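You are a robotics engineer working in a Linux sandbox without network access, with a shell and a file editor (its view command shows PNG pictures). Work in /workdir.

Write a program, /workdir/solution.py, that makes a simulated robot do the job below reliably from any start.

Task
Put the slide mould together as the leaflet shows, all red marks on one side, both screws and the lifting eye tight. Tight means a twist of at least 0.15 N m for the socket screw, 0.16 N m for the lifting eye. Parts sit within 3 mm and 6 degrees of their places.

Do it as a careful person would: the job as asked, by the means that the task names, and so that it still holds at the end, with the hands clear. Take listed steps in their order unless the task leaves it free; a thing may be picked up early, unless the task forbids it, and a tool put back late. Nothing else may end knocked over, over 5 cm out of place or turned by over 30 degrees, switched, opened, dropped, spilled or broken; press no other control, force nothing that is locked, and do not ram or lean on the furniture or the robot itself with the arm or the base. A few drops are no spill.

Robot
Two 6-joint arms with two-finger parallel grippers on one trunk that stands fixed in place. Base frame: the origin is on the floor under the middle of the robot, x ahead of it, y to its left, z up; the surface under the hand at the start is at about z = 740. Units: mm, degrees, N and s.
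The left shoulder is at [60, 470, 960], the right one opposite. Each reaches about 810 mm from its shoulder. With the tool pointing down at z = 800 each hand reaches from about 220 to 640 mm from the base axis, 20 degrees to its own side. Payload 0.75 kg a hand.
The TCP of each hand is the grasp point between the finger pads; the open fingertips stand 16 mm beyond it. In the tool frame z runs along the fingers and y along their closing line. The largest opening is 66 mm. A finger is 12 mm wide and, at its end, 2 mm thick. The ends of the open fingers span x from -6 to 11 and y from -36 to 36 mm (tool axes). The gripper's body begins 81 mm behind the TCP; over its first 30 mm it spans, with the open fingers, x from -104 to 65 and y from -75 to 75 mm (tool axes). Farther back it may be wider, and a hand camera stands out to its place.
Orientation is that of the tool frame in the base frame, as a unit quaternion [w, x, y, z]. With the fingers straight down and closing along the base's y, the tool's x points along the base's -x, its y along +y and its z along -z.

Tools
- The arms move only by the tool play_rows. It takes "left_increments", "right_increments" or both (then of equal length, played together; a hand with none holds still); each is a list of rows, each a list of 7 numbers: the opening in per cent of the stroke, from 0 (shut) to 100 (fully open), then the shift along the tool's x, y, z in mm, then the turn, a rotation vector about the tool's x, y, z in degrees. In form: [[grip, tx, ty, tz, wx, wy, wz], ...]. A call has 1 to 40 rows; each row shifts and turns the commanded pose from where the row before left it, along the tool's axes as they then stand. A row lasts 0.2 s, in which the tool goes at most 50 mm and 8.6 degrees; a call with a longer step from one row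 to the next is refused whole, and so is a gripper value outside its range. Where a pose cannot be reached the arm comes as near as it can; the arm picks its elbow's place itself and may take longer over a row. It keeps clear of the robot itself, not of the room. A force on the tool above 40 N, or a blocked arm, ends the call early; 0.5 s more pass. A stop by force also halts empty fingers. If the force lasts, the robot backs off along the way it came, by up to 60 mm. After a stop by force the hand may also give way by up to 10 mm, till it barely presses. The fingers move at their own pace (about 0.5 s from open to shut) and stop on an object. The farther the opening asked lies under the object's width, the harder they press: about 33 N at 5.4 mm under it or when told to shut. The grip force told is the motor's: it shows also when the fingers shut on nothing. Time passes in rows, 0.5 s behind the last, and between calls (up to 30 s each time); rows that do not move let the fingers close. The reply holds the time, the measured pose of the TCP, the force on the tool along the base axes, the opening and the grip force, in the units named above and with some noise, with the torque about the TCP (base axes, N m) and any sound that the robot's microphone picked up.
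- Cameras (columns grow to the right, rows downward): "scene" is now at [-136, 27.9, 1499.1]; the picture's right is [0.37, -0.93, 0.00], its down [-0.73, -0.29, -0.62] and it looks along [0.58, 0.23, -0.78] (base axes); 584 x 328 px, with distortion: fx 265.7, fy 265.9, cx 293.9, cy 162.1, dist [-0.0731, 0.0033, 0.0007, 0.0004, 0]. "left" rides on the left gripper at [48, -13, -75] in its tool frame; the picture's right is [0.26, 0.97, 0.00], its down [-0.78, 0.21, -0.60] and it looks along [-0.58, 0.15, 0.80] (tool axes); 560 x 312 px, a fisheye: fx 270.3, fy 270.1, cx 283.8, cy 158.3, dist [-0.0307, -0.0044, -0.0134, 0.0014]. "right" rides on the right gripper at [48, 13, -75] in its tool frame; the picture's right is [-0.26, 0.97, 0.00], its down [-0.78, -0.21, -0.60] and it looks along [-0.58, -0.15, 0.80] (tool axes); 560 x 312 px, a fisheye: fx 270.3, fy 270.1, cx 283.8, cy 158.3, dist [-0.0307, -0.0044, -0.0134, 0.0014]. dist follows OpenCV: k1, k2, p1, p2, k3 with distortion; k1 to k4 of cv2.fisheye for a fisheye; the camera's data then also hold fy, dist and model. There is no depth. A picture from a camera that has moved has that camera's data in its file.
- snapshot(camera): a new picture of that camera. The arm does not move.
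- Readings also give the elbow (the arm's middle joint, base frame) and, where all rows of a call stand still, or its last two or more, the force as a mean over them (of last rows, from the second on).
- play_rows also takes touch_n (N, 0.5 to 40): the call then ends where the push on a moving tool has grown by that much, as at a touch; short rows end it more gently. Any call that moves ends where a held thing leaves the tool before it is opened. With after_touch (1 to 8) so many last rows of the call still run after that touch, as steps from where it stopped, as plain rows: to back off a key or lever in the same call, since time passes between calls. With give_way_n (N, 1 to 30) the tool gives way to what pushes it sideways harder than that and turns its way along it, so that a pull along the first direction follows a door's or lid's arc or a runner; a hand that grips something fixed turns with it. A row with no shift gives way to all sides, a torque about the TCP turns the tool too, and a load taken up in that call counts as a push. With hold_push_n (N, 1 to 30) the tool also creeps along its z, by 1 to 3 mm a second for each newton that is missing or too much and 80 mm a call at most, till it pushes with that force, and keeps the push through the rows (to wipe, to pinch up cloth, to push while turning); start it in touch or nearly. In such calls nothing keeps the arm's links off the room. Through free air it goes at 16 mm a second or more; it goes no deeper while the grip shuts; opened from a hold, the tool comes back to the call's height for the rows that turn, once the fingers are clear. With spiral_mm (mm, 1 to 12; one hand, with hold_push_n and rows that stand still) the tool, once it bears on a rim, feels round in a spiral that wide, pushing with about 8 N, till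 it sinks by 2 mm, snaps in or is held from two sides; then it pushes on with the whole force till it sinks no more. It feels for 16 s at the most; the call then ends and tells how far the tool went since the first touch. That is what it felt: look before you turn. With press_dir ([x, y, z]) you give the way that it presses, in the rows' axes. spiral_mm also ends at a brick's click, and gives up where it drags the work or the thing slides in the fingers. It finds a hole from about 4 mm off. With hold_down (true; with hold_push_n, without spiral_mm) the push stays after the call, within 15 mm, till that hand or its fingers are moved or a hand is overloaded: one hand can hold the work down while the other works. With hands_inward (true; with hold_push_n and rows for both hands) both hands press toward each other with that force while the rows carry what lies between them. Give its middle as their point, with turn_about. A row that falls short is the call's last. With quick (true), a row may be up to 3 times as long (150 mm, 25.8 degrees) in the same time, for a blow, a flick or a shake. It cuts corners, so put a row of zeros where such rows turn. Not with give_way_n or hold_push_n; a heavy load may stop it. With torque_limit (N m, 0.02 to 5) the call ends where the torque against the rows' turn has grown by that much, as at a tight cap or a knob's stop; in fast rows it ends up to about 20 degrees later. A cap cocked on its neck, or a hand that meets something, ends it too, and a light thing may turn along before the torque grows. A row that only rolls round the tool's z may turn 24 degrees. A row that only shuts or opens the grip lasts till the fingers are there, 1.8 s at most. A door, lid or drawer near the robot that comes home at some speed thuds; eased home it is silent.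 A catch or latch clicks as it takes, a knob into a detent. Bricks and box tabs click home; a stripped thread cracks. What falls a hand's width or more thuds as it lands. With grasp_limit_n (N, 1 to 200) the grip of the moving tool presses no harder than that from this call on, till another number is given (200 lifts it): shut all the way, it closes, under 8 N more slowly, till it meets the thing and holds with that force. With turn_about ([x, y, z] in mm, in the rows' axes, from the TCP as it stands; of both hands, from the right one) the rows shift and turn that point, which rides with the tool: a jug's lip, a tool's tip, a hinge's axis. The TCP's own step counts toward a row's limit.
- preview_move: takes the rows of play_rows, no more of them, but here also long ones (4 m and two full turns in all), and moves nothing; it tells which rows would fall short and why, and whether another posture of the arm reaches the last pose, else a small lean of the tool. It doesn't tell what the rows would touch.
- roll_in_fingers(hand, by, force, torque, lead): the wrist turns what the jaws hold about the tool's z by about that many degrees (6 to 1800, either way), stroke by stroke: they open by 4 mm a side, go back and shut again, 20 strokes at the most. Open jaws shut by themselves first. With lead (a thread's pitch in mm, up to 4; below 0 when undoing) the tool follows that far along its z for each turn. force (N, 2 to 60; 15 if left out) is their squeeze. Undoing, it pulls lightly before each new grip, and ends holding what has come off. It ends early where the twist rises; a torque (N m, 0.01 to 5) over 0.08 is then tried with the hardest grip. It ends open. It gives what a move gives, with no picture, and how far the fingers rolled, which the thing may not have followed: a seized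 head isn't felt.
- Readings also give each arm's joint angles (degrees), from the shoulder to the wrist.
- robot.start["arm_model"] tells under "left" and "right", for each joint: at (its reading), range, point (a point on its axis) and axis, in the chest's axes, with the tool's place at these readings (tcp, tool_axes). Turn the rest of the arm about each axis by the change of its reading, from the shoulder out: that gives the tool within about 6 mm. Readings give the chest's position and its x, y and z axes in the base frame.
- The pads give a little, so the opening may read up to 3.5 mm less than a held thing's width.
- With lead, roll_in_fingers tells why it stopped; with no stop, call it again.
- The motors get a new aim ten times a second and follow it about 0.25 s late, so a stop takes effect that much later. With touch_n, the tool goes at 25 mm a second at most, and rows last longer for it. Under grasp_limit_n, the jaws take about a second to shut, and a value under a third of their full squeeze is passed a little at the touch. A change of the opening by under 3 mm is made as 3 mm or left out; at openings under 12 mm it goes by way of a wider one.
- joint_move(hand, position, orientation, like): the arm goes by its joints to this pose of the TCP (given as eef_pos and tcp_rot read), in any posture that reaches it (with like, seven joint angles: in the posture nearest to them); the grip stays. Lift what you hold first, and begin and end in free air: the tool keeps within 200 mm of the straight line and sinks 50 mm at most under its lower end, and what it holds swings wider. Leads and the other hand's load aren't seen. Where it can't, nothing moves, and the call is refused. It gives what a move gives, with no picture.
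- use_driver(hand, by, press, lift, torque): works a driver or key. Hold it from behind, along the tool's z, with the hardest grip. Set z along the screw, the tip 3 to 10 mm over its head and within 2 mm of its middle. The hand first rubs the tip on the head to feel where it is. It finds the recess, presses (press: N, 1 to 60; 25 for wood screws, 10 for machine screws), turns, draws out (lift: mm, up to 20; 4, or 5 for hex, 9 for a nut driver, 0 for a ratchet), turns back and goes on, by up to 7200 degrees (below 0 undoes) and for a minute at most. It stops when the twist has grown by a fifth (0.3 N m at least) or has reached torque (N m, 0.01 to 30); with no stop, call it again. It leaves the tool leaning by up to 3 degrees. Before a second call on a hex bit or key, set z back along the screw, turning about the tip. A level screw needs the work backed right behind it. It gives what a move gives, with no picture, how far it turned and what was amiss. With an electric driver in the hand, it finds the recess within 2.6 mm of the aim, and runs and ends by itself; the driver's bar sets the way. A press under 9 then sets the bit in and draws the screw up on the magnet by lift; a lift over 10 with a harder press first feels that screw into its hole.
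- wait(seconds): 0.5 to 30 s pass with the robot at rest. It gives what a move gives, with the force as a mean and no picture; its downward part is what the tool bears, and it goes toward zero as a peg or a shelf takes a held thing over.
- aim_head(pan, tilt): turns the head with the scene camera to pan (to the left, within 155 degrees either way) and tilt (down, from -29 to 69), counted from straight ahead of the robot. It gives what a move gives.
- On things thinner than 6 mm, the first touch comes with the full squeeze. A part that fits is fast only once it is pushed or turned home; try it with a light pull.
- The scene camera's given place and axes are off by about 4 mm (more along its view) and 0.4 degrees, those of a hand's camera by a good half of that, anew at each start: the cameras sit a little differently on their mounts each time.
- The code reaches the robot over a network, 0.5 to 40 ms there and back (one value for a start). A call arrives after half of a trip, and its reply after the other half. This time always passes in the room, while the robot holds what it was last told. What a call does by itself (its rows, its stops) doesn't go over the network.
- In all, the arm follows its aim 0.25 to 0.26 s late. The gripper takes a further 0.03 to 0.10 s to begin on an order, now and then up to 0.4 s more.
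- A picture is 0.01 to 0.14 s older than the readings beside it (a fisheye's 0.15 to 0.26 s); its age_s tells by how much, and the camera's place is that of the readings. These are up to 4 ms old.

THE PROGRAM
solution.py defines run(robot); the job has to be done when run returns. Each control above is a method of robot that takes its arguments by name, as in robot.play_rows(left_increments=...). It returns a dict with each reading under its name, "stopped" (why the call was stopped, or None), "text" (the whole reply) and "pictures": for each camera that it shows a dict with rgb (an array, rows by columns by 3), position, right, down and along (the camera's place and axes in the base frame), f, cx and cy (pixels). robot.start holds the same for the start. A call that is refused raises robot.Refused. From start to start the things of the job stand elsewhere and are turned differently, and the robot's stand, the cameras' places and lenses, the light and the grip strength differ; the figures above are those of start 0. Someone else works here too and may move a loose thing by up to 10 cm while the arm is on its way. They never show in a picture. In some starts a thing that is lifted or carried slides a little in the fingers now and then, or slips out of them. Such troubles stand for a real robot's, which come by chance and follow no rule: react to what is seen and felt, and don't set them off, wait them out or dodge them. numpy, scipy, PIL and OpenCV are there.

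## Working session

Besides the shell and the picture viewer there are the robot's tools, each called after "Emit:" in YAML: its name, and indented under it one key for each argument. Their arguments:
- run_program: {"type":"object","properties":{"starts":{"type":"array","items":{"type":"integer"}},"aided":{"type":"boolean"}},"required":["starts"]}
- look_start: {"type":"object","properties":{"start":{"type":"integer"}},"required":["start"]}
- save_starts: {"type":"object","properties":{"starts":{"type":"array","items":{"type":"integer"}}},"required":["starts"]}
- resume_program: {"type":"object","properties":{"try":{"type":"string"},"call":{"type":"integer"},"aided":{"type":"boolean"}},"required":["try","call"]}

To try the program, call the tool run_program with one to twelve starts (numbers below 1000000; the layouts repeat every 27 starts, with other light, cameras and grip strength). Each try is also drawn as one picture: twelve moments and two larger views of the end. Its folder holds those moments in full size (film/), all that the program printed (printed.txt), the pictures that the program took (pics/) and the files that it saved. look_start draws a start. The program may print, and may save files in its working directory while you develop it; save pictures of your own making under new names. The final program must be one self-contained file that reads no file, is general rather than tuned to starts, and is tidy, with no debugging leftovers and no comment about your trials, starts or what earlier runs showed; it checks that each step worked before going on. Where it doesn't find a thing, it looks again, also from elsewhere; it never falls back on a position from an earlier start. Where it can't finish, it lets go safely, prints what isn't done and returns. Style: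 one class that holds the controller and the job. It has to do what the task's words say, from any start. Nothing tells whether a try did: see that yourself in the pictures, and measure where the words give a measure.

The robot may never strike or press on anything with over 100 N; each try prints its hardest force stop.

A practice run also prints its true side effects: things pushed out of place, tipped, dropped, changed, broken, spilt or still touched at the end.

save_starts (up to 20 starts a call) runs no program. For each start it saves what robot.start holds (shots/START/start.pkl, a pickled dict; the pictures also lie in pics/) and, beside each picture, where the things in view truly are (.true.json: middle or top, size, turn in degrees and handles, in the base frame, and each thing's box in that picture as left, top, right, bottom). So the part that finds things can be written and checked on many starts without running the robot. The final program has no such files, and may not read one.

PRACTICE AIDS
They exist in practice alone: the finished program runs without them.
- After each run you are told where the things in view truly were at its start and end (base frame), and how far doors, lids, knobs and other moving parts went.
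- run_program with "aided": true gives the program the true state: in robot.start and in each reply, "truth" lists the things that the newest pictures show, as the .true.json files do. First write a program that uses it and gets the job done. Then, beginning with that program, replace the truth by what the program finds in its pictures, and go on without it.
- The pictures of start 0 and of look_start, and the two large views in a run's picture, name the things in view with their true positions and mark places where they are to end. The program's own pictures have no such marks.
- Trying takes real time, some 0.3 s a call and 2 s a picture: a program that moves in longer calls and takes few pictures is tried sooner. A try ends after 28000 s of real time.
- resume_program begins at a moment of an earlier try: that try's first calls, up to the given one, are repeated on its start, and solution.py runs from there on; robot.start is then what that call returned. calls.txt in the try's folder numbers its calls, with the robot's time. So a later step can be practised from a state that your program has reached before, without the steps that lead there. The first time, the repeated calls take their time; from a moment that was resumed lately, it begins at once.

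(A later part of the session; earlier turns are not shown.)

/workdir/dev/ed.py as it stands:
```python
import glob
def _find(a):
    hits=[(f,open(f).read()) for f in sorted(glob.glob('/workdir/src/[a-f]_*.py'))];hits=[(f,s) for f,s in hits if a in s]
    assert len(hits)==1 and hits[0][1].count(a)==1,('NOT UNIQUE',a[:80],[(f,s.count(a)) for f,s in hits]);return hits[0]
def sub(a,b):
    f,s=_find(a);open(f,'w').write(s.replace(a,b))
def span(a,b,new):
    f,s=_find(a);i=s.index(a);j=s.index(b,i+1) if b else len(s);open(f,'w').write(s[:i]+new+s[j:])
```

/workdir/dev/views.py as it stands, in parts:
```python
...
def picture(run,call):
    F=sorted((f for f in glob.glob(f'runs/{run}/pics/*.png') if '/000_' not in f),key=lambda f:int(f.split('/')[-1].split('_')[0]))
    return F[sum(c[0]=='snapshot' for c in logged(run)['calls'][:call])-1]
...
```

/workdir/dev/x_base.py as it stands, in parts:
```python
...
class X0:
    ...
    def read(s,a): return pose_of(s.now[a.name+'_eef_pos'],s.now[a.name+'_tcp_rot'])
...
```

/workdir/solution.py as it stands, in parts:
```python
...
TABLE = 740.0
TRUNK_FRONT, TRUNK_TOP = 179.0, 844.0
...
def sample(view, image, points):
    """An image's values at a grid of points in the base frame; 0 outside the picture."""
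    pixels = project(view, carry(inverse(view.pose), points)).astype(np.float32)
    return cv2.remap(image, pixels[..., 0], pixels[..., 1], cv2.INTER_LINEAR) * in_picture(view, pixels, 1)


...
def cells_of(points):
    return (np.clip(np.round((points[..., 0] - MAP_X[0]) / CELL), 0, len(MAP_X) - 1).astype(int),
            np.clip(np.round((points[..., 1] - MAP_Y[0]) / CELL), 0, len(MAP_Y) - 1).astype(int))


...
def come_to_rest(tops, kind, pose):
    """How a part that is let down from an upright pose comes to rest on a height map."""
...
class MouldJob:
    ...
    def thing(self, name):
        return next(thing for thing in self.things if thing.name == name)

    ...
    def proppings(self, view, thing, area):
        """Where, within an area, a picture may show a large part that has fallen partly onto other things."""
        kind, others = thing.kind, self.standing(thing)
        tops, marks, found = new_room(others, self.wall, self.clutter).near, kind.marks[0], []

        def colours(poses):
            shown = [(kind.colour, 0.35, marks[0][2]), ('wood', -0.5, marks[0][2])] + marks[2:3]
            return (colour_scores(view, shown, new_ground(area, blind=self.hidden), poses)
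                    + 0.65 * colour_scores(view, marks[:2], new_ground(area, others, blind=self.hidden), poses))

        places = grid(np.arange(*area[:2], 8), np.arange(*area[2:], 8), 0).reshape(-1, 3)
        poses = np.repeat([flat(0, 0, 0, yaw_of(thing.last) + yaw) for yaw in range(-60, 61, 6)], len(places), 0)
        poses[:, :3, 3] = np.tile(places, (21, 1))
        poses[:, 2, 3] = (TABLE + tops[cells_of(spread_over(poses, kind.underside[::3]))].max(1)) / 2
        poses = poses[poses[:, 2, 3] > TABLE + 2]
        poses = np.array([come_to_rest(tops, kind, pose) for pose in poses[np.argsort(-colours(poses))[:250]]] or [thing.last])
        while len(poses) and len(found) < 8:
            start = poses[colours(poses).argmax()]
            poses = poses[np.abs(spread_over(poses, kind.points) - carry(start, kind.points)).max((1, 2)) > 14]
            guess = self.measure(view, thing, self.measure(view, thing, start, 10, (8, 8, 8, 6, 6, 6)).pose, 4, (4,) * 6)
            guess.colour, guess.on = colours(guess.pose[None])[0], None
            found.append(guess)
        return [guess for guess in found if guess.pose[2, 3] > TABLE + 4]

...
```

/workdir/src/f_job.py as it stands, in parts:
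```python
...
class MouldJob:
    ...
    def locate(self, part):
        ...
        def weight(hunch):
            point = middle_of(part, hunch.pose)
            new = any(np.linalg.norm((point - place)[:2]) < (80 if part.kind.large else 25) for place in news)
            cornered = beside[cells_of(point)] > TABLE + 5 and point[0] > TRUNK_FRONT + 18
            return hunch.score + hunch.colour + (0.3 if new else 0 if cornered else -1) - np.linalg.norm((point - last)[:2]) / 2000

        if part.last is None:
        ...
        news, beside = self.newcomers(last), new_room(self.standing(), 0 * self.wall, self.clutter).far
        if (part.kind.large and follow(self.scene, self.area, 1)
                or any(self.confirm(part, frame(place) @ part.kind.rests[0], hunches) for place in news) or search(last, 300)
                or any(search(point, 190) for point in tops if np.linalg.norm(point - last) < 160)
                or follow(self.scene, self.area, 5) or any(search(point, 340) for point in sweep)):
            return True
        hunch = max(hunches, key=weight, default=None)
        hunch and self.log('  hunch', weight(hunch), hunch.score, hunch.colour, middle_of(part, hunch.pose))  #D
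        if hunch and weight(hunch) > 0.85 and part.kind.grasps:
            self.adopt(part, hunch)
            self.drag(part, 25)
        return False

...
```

```bash
cd /workdir; cat src/c_vision.py
```

```text
# ---------------------------------------------------------------- pictures

def slopes_of(image):
    return [cv2.Sobel(image, cv2.CV_32F, 1 - axis, axis, scale=0.125) for axis in (0, 1)]


def new_view(data):
    """A picture with its camera. screens are things, in the camera's frame, that hide what lies behind them."""
    rgb = np.asarray(data['rgb']).astype(np.float32) + 8
    axes = Rotation.from_matrix(np.array([data['right'], data['down'], data['along']], float).T).as_matrix()
    logs = np.log(cv2.GaussianBlur(rgb, (0, 0), 0.6))
    warmth, redness, level = logs[..., 0] - logs[..., 2], logs[..., 0] - logs[..., 1], logs.mean(2)
    wood = (warmth > 0.35) & (warmth < 0.85) & (redness < 0.4)
    usual = [np.median(layer[wood]) if wood.mean() > 0.02 else other
             for layer, other in ((warmth, 0.6), (redness, 0.22), (level, np.median(level)))]
    grey, red = ramp(warmth, usual[0] - 0.2, usual[0] - 0.4), ramp(redness, usual[1] + 0.1, usual[1] + 0.22)
    light = ramp(level, usual[2] - 0.3, usual[2] - 0.05)
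    yellow = ramp(warmth - usual[0] - 2 * (redness - usual[1]), 0.18, 0.38)
    dark = np.maximum(grey * (1 - light), ramp(level, usual[2] - 0.22, usual[2] - 0.42) * (1 - red))
    other, tones = np.max([grey, dark, red, yellow], 0), cv2.GaussianBlur(np.sqrt(rgb) * 12, (0, 0), 0.7)
    return Record(data=data, pose=frame(data['position'], axes), fisheye=data['model'] == 'fisheye', screens=[],
                  size=level.shape, tones=tones, slopes=slopes_of(tones), tint_slopes=slopes_of(np.dstack([warmth * 120] * 3)),
                  colours={'grey': grey, 'light': grey * light, 'dark': dark, 'red': red,
                           'yellow': yellow, 'any': other, 'wood': 1 - other})


def new_body(shape, pose):
    return Record(shape=shape, pose=pose)


def project(view, points):
    """Pixels of points in the camera's frame."""
    data, k = view.data, view.data['dist']
    x, y, z = points[..., 0], points[..., 1], points[..., 2]
    if view.fisheye:
        radius = np.hypot(x, y) + 1e-9
        angle = np.arctan2(radius, z)
        t = np.minimum(angle, 1.2) ** 2
        scale = angle * (1 + t * (k[0] + t * (k[1] + t * (k[2] + t * k[3])))) / radius
        u, v = x * scale, y * scale
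    else:
        x, y = x / np.maximum(z, 1), y / np.maximum(z, 1)
        t = np.minimum(x * x + y * y, 3)
        scale = 1 + t * (k[0] + t * (k[1] + t * k[4]))
        u = x * scale + 2 * k[2] * x * y + k[3] * (t + 2 * x * x)
        v = y * scale + 2 * k[3] * x * y + k[2] * (t + 2 * y * y)
    return np.stack([u * data['f'] + data['cx'], v * data['fy'] + data['cy']], -1)


def in_picture(view, pixels, border=3):
    u, v = pixels[..., 0], pixels[..., 1]
    good = (u > border) & (u < view.size[1] - 1 - border) & (v > border) & (v < view.size[0] - 1 - border)
    if view.fisheye:
        good &= np.hypot(u - view.data['cx'], v - view.data['cy']) < 0.95 * view.data['f']
    return good


def past_trunk(view, points):
    """Tells which points in the base frame the trunk doesn't hide; all of them for a view in the tool's frame."""
    eye, x, z = view.pose[:3, 3], points[..., 0], points[..., 2]
    over = (x - TRUNK_FRONT) * (eye[2] - z) > (x - eye[0]) * (TRUNK_TOP - z)
    return (eye[2] < 0) | (z > TRUNK_TOP) | (x > TRUNK_FRONT) & (over | (eye[2] < TRUNK_TOP))


def screens_in(view):
    return [new_body(screen.shape, view.pose @ screen.pose) for screen in view.screens]


def uncovered(view, bodies):
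    """A picture that is 1 where none of the bodies or screens shows, and 0 elsewhere."""
    mask = np.zeros(view.size, np.uint8)
    for body in list(bodies) + screens_in(view):
        local = inverse(view.pose) @ body.pose
        for solid in body.shape.solids:
            points = carry(local, solid.points)
            if (points[:, 2] > 0).any():
                pixels = project(view, points[points[:, 2] > 0]).round().astype(np.int32)
                cv2.fillConvexPoly(mask, cv2.convexHull(pixels), 1)
    return (1 - cv2.dilate(mask, np.ones((5, 5)))).astype(np.float32)


def changes(view, before, bodies):
    """The patches, each a weight and a pixel, in which a picture differs from an earlier one, leaving out some bodies."""
    near = np.ones((3, 3))
    excess = np.maximum(view.tones - cv2.dilate(before.tones, near), cv2.erode(before.tones, near) - view.tones).max(2)
    weights = 25 * cv2.GaussianBlur(ramp(excess, 3, 12) * uncovered(view, bodies), (0, 0), 2)
    peaks = np.argwhere((weights >= cv2.dilate(weights, np.ones((17, 17)))) & (weights > 2))
    return [(weights[v, u], (u, v)) for v, u in peaks]


def sample(view, image, points):
    """An image's values at a grid of points in the base frame; 0 outside the picture."""
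    pixels = project(view, carry(inverse(view.pose), points)).astype(np.float32)
    return cv2.remap(image, pixels[..., 0], pixels[..., 1], cv2.INTER_LINEAR) * in_picture(view, pixels, 1)


def grid(xs, ys, z):
    return np.stack([*np.meshgrid(xs, ys, indexing='ij'), np.full((len(xs), len(ys)), float(z))], -1)


def new_ground(area, others=(), floor=TABLE, on=None, allowed=None, blind=None):
    """A level area (x0, x1, y0, y1) to be searched. The others and blind places count for nothing.

    allowed and blind tell, for places in the base frame, which come into question and which cannot be judged."""
    return Record(area=area, others=others, floor=floor, on=on, allowed=allowed or (lambda places: True),
                  blind=blind or (lambda places: np.False_))


def peaks_of(score, possible, xs, ys, yaw, count):
    """The highest peaks of a map of scores: each one's score, x, y and the yaw."""
    peaks = np.flatnonzero((score >= cv2.dilate(score, np.ones((7, 7)))) & possible)
    return [(float(score.flat[index]), xs[index // len(ys)], ys[index % len(ys)], yaw)
            for index in peaks[np.argsort(-score.flat[peaks])[:count]]]


def distinct(peaks, floor, count):
    """Upright frames at the best of the peaks that differ from each other."""
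    best = []
    for _, x, y, yaw in sorted(peaks, reverse=True):
        pose = flat(x, y, floor, yaw)
        if len(best) < count and all(np.linalg.norm(pose[:3, 3] - other[:3, 3]) > 12
                                     or angle_between(pose[:3, 0], other[:3, 0]) > 35 for other in best):
            best.append(pose)
    return best


def spot(view, marks, ground, yaws, pitch, count):
    """The upright frames on a ground where a pattern of colours fits best.

    marks are groups of a colour, a weight and points."""
    area, floor = ground.area, ground.floor
    pad = int(max(np.hypot(*points[:, :2].T).max() for _, _, points in marks) / pitch) + 1
    xs, ys = (low + pitch * np.arange(-pad, int((high - low) / pitch) + 1 + pad) for low, high in (area[:2], area[2:]))
    rows, columns = len(xs) - 2 * pad, len(ys) - 2 * pad
    clear, layers, peaks = uncovered(view, ground.others), {}, []
    possible = ground.allowed(grid(xs[pad:-pad], ys[pad:-pad], floor))
    for yaw in yaws:
        score = np.zeros((rows, columns), np.float32)
        for colour, weight, points in marks:
            cells = np.round(carry(flat(0, 0, 0, yaw), points) / (pitch, pitch, 1.5 * pitch)).astype(int) + (pad, pad, 0)
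            total = np.zeros_like(score)
            for i, j, level in cells:
                if (colour, level) not in layers:
                    plane = grid(xs, ys, floor + 1.5 * pitch * level)
                    shown = past_trunk(view, plane) & ~ground.blind(plane)
                    layers[colour, level] = sample(view, view.colours[colour] * clear, plane) * shown
                total += layers[colour, level][i:i + rows, j:j + columns]
            score += total * (weight / len(cells))
        peaks += peaks_of(score, possible, xs[pad:-pad], ys[pad:-pad], yaw, count)
    return distinct(peaks, floor, count)


def colour_scores(view, marks, ground, poses):
    """How well a pattern of colours fits at each of some places of a ground."""
    clear, scores = uncovered(view, ground.others), 0.0
    for colour, weight, points in marks:
        there = spread_over(poses, points)
        shown = past_trunk(view, there) & ~ground.blind(there)
        scores += weight * (sample(view, view.colours[colour] * clear, there) * shown).mean(1)
    return scores


def edge_maps(view, plane, clear):
    """For twelve directions, how strong an edge the picture shows that runs that way, on a level grid."""
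    pixels = project(view, carry(inverse(view.pose), plane)).astype(np.float32)
    gx, gy = (cv2.remap(slope, pixels[..., 0], pixels[..., 1], cv2.INTER_LINEAR) for slope in view.slopes)
    xx, xy, yy = (gx * gx).mean(2), (gx * gy).mean(2), (gy * gy).mean(2)
    shown, (ahead, aside), maps = sample(view, clear, plane) * past_trunk(view, plane), np.gradient(pixels, axis=(0, 1)), []
    for angle in np.arange(12) * np.pi / 12:
        u, v = np.moveaxis(unit(ahead * np.cos(angle) + aside * np.sin(angle)), -1, 0)
        along = np.abs(xx * u * u + 2 * xy * u * v + yy * v * v)
        strength = np.clip(np.sqrt(np.abs(xx + yy - along)) - 2 * np.sqrt(along) - 0.8, 0, None)
        maps.append(cv2.dilate((np.minimum(1, 1.5 * strength / (strength + 2.5)) * shown).astype(np.float32), np.ones((2, 2))))
    return np.array(maps)


def scan(view, shape, rest, ground, yaws, pitch, count, tile=70):
    """The upright frames on a ground where the edges of a low, resting shape fit best."""
    area, eye = ground.area, view.pose[:3, 3]
    points = carry(rest, np.vstack([solid.points for solid in shape.solids]))
    level, pad = ground.floor + 0.7 * points[:, 2].max(), int(np.linalg.norm(points, axis=1).max() / pitch) + 12
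    xs, ys = (low + pitch * np.arange(-pad, int((high - low) / pitch) + 1 + pad) for low, high in (area[:2], area[2:]))
    plane = grid(xs, ys, level)
    maps, peaks = edge_maps(view, plane, uncovered(view, ground.others)) * ~ground.blind(plane), []
    for i0 in range(pad, len(xs) - pad, tile):
        for j0 in range(pad, len(ys) - pad, tile):
            tx, ty = xs[i0:min(i0 + tile, len(xs) - pad)], ys[j0:min(j0 + tile, len(ys) - pad)]
            possible = ground.allowed(grid(tx, ty, ground.floor))
            for yaw in yaws if np.any(possible) else ():
                pose = flat(tx.mean(), ty.mean(), ground.floor, yaw) @ rest
                edges = facing(shape, carry(inverse(pose), eye))
                if len(edges) < 8:
                    continue
                edges = edges[np.linspace(0, len(edges) - 1, min(len(edges), 70)).astype(int)]
                rays = carry(pose, np.array([edges[:, :3], edges[:, :3] + 0.1 * edges[:, 3:6]])) - eye
                starts, ends = (eye + rays * (level - eye[2]) / rays[..., 2:])[..., :2]
                ways = np.round(np.arctan2(*(ends - starts).T[::-1]) * 12 / np.pi).astype(int) % 12
                cells = np.round((starts - (tx.mean(), ty.mean())) / pitch).astype(int).clip(-pad, pad) + (i0, j0)
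                score = sum(maps[way, i:i + len(tx), j:j + len(ty)] for way, (i, j) in zip(ways, cells)) / len(ways)
                peaks += peaks_of(score, possible, tx, ty, yaw, count)
    return distinct(peaks, ground.floor, count)


def visible(view, body, bodies):
    """The edges of a body that the picture shows."""
    edges = facing(body.shape, carry(inverse(body.pose), view.pose[:3, 3]))
    edges = edges[in_picture(view, project(view, carry(inverse(view.pose) @ body.pose, edges[:, :3])))]
    points = carry(body.pose, edges[:, :3])
    good = past_trunk(view, points)
    for others, margin in ((bodies, 0), (screens_in(view), 0.9)):
        for other in others:
            back = inverse(other.pose)
            eye, there = carry(back, view.pose[:3, 3]), carry(back, points)
            there = there + 0.8 * unit(eye - there)
            for solid in other.shape.solids:
                good &= ~blocked(eye, there, solid.planes, -0.35 if other is body else margin)
    return edges[good]


def trace(view, pose, edges):
    """Camera-frame points, pixels and unit normals in the picture of a body's edges."""
    local = inverse(view.pose) @ pose
    points = carry(local, edges[:, :3])
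    pixels = project(view, points)
    along = unit(project(view, points + 0.1 * edges[:, 3:6] @ local[:3, :3].T) - pixels)
    return points, pixels, np.c_[-along[:, 1], along[:, 0]]


def wiped(view, bodies):
    """The picture without the edges that known bodies account for."""
    keep = np.ones(view.size, np.uint8)
    for body in bodies:
        rings = new_body(Record(**{**vars(body.shape), 'rods': []}), body.pose)
        _, pixels, normals = trace(view, body.pose, visible(view, rings, bodies))
        half = 3 * view.data['f'] / np.linalg.norm(body.pose[:3, 3] - view.pose[:3, 3])
        for pixel, along in zip(pixels, half * normals[:, ::-1] * (1, -1)):
            cv2.line(keep, *(tuple(int(value) for value in (pixel + sign * along).round()) for sign in (-1, 1)), 0, 3)
    return Record(**{**vars(view), 'slopes': [slope * keep[..., None] for slope in view.slopes]})


def match(slopes, pixels, normals, shades, width):
    """Offset along each normal, and strength (0 to 1), of the best edge within about width pixels."""
    reach = int(np.ceil(2 * width + 1.5))
    steps = np.arange(-reach, reach + 0.1, 0.5)
    line = (pixels[:, None] + steps[:, None] * normals[:, None]).astype(np.float32)
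    gx, gy = (cv2.remap(s, line[..., 0], line[..., 1], cv2.INTER_CUBIC) for s in slopes)
    nx, ny = normals[:, 0, None, None], normals[:, 1, None, None]
    across, along = gx * nx + gy * ny, gy * nx - gx * ny
    power = np.sqrt((across ** 2).mean(2))
    strength = np.clip(power - 0.8 * np.sqrt((along ** 2).mean(2)) - 0.8, 0, None)
    strength = strength / (strength + 2.5) * (across.sum(2) * shades[:, None] >= 0)
    left, middle, right = power[:, :-2], power[:, 1:-1], power[:, 2:]
    peak = (middle > left) & (middle >= right)
    offsets = steps[1:-1] + 0.25 * (right - left) / np.maximum(2 * middle - left - right, 1e-6) * peak
    strength = strength[:, 1:-1] * peak
    best = (strength * np.exp(-0.5 * (offsets / width) ** 2)).argmax(1)
    rows = np.arange(len(best))
    return offsets[rows, best], strength[rows, best]


def fit(view, bodies, origin, spread, doubt, others=(), tinted=False):
    """Moves bodies, as one, till their edges agree with the picture; they may be off by about doubt (mm).

    spread (mm, degrees) bounds the move along the axes of origin, a frame that goes with them. Gives where
    origin then is, the share of edges found (in all, and for each body) and how firmly they hold it there."""
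    spread = np.array(spread, float)
    free = spread > 0
    distance = np.mean([np.linalg.norm(body.pose[:3, 3] - view.pose[:3, 3]) for body in bodies])
    first = np.clip(doubt * view.data['f'] / distance, 1.2, 16)
    widths = np.r_[np.geomspace(first, 0.8, int(4 + 2.5 * np.log(first))), 0.8]
    places = [inverse(origin) @ body.pose for body in bodies]
    total = np.zeros(6)
    for index, width in enumerate(widths):
        now = [new_body(body.shape, origin @ place) for body, place in zip(bodies, places)]
        if index % 4 == 0:
            edges = [visible(view, body, now + list(others)) for body in now]
        firmness, pull, scores = np.zeros((6, 6)), np.zeros(6), []
        for body, place, rows in zip(now, places, edges):
            if not len(rows):
                scores.append(0.0)
                continue
            points, pixels, normals = trace(view, body.pose, rows)
            offsets, strength = match(view.tint_slopes if tinted else view.slopes, pixels, normals, rows[:, 6], width)
            near = max(0.8, 0.45 * view.data['f'] / distance)
            scores.append(float(np.mean(np.minimum(1, 2 * strength) * np.exp(-0.5 * (offsets / near) ** 2))))
            weights = strength / (1 + (offsets / (0.7 * width)) ** 2) ** 2 / (0.8 * width + 0.2) ** 2
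            gain = np.stack([((project(view, points + 0.05 * axis) - pixels) * normals).sum(1) / 0.05
                             for axis in np.eye(3)], 1) @ view.pose[:3, :3].T @ origin[:3, :3]
            slope = np.c_[gain, np.radians(np.cross(carry(place, rows[:, :3]), gain))] * free
            firmness += slope.T @ (slope * weights[:, None])
            pull += slope.T @ (weights * offsets)
        prior = np.diag(1 / np.where(free, spread, 1) ** 2)
        step = np.linalg.solve(firmness + prior, pull - prior @ total) * free
        total += step
        origin = moved(origin, step)
    seen = [len(rows) for rows in edges]
    return Record(pose=origin, score=np.dot(scores, seen) / max(10, sum(seen)), scores=scores, seen=seen,
                  firmness=firmness)


def within(body, points):
    """Tells for each point whether it lies inside a body."""
    local = carry(inverse(body.pose), points)
    return np.any([(local @ solid.planes[:, :3].T + solid.planes[:, 3]).max(1) < 0 for solid in body.shape.solids], 0)


def marks_of(shape, colour, rest):
    """Points within a resting shape, which should show its colour, and beside it, which should show the table.

    The sides of a part take on the table's colour, so only the top counts of a low one."""
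    resting, points = new_body(shape, rest), carry(rest, np.vstack([solid.points for solid in shape.solids]))
    size = np.ptp(points, axis=0)
    cloud = np.random.default_rng(0).uniform(points.min(0) - (10, 10, 0), points.max(0) + (10, 10, 0), (20000, 3))
    inside = within(resting, cloud)
    gap = cKDTree(cloud[inside, :2]).query(cloud[:, :2])[0]
    count = int(np.clip(np.linalg.norm(size), 40, 90))
    if size.max() < 100 and size[2] < 30:
        colour = colour if colour in ('yellow', 'red') else 'grey'
        depth = cKDTree(cloud[gap > 0.7, :2]).query(cloud[:, :2])[0]
        top = cloud[inside & (depth > 2) & ~within(resting, cloud + 2 * Z)][:count]
        return [(colour, 1.0, top), (colour, -1.0, lifted(cloud[(gap > 1.5) & (gap < 6), :2][:count], 0.75 * top[:, 2].mean()))]
    depth = cKDTree(cloud[~inside]).query(cloud)[0]
    sure = depth > min(5, 0.55 * depth.max())
    if size[0] > 100:
        sure &= ~within(resting, cloud + 4 * Z)
    return [(colour, 1.0, cloud[sure][:count]), ('any', -1.0, cloud[(gap > 6) & (gap < 14)][:count])]
```

```bash
cd /workdir; cat > /tmp/e1.py <<'EOF'
exec(open('/workdir/dev/ed.py').read())
sub('''    """An image's values at a grid of points in the base frame; 0 outside the picture."""
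''','''    """An image's values at a grid of points in the base frame; 0 outside the picture."""
    if len(points) > 30000:
        return np.vstack([sample(view, image, half) for half in np.array_split(points, 2)])
''')
sub('''        poses = poses[poses[:, 2, 3] > TABLE + 2]
        poses = np.array([come_to_rest(tops, kind, pose) for pose in poses[np.argsort(-colours(poses))[:250]]] or [thing.last])
''','''        poses = np.array([thing.last, *poses[poses[:, 2, 3] > TABLE + 2]])
        poses = np.array([come_to_rest(tops, kind, pose) for pose in poses[np.argsort(-colours(poses))[:250]]])
''')
sub('''            cornered = beside[cells_of(point)] > TABLE + 5 and point[0] > TRUNK_FRONT + 18
            return hunch.score + hunch.colour + (0.3 if new else 0 if cornered else -1) - np.linalg.norm((point - last)[:2]) / 2000
''','''            cornered = beside[cells_of(point)] > TABLE + 5 and point[0] > TRUNK_FRONT + 18 and hunch.on is not self.base
            return hunch.score + hunch.colour + (0.5 if new else 0 if cornered else -2) - np.linalg.norm((point - last)[:2]) / 2000
''')
sub("if hunch and weight(hunch) > 0.85 and part.kind.grasps:", "if hunch and weight(hunch) > 0.9 and part.kind.grasps:")
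EOF
python3 /tmp/e1.py; python3 dev/build.py "DROP=600" "DROPONLY=('pin','screw','washer','size plug','date plug','bush','eye')" "WASHOFF=0.6" "MAXTROUBLE=10" "MAXCALLS=3200"; python3 -c "import ast;ast.parse(open('solution.py').read())"; cat dev/build.py | head -60
```

```text
3111 lines
import sys,glob,ast,re
src='\n\n'.join(open(f).read().strip('\n')+'\n' for f in sorted(glob.glob('/workdir/src/[a-f]_*.py')))
if sys.argv[1:2]==['final']:
    src=''.join(l for l in src.splitlines(True) if not l.rstrip().endswith('#D'))
else:
    src+='\n'+open('/workdir/dev/g_debug.py').read()+'\n'+'\n'.join(sys.argv[1:])+'\n'
ast.parse(src);open('/workdir/solution.py','w').write(src);print(src.count('\n'),'lines')
```

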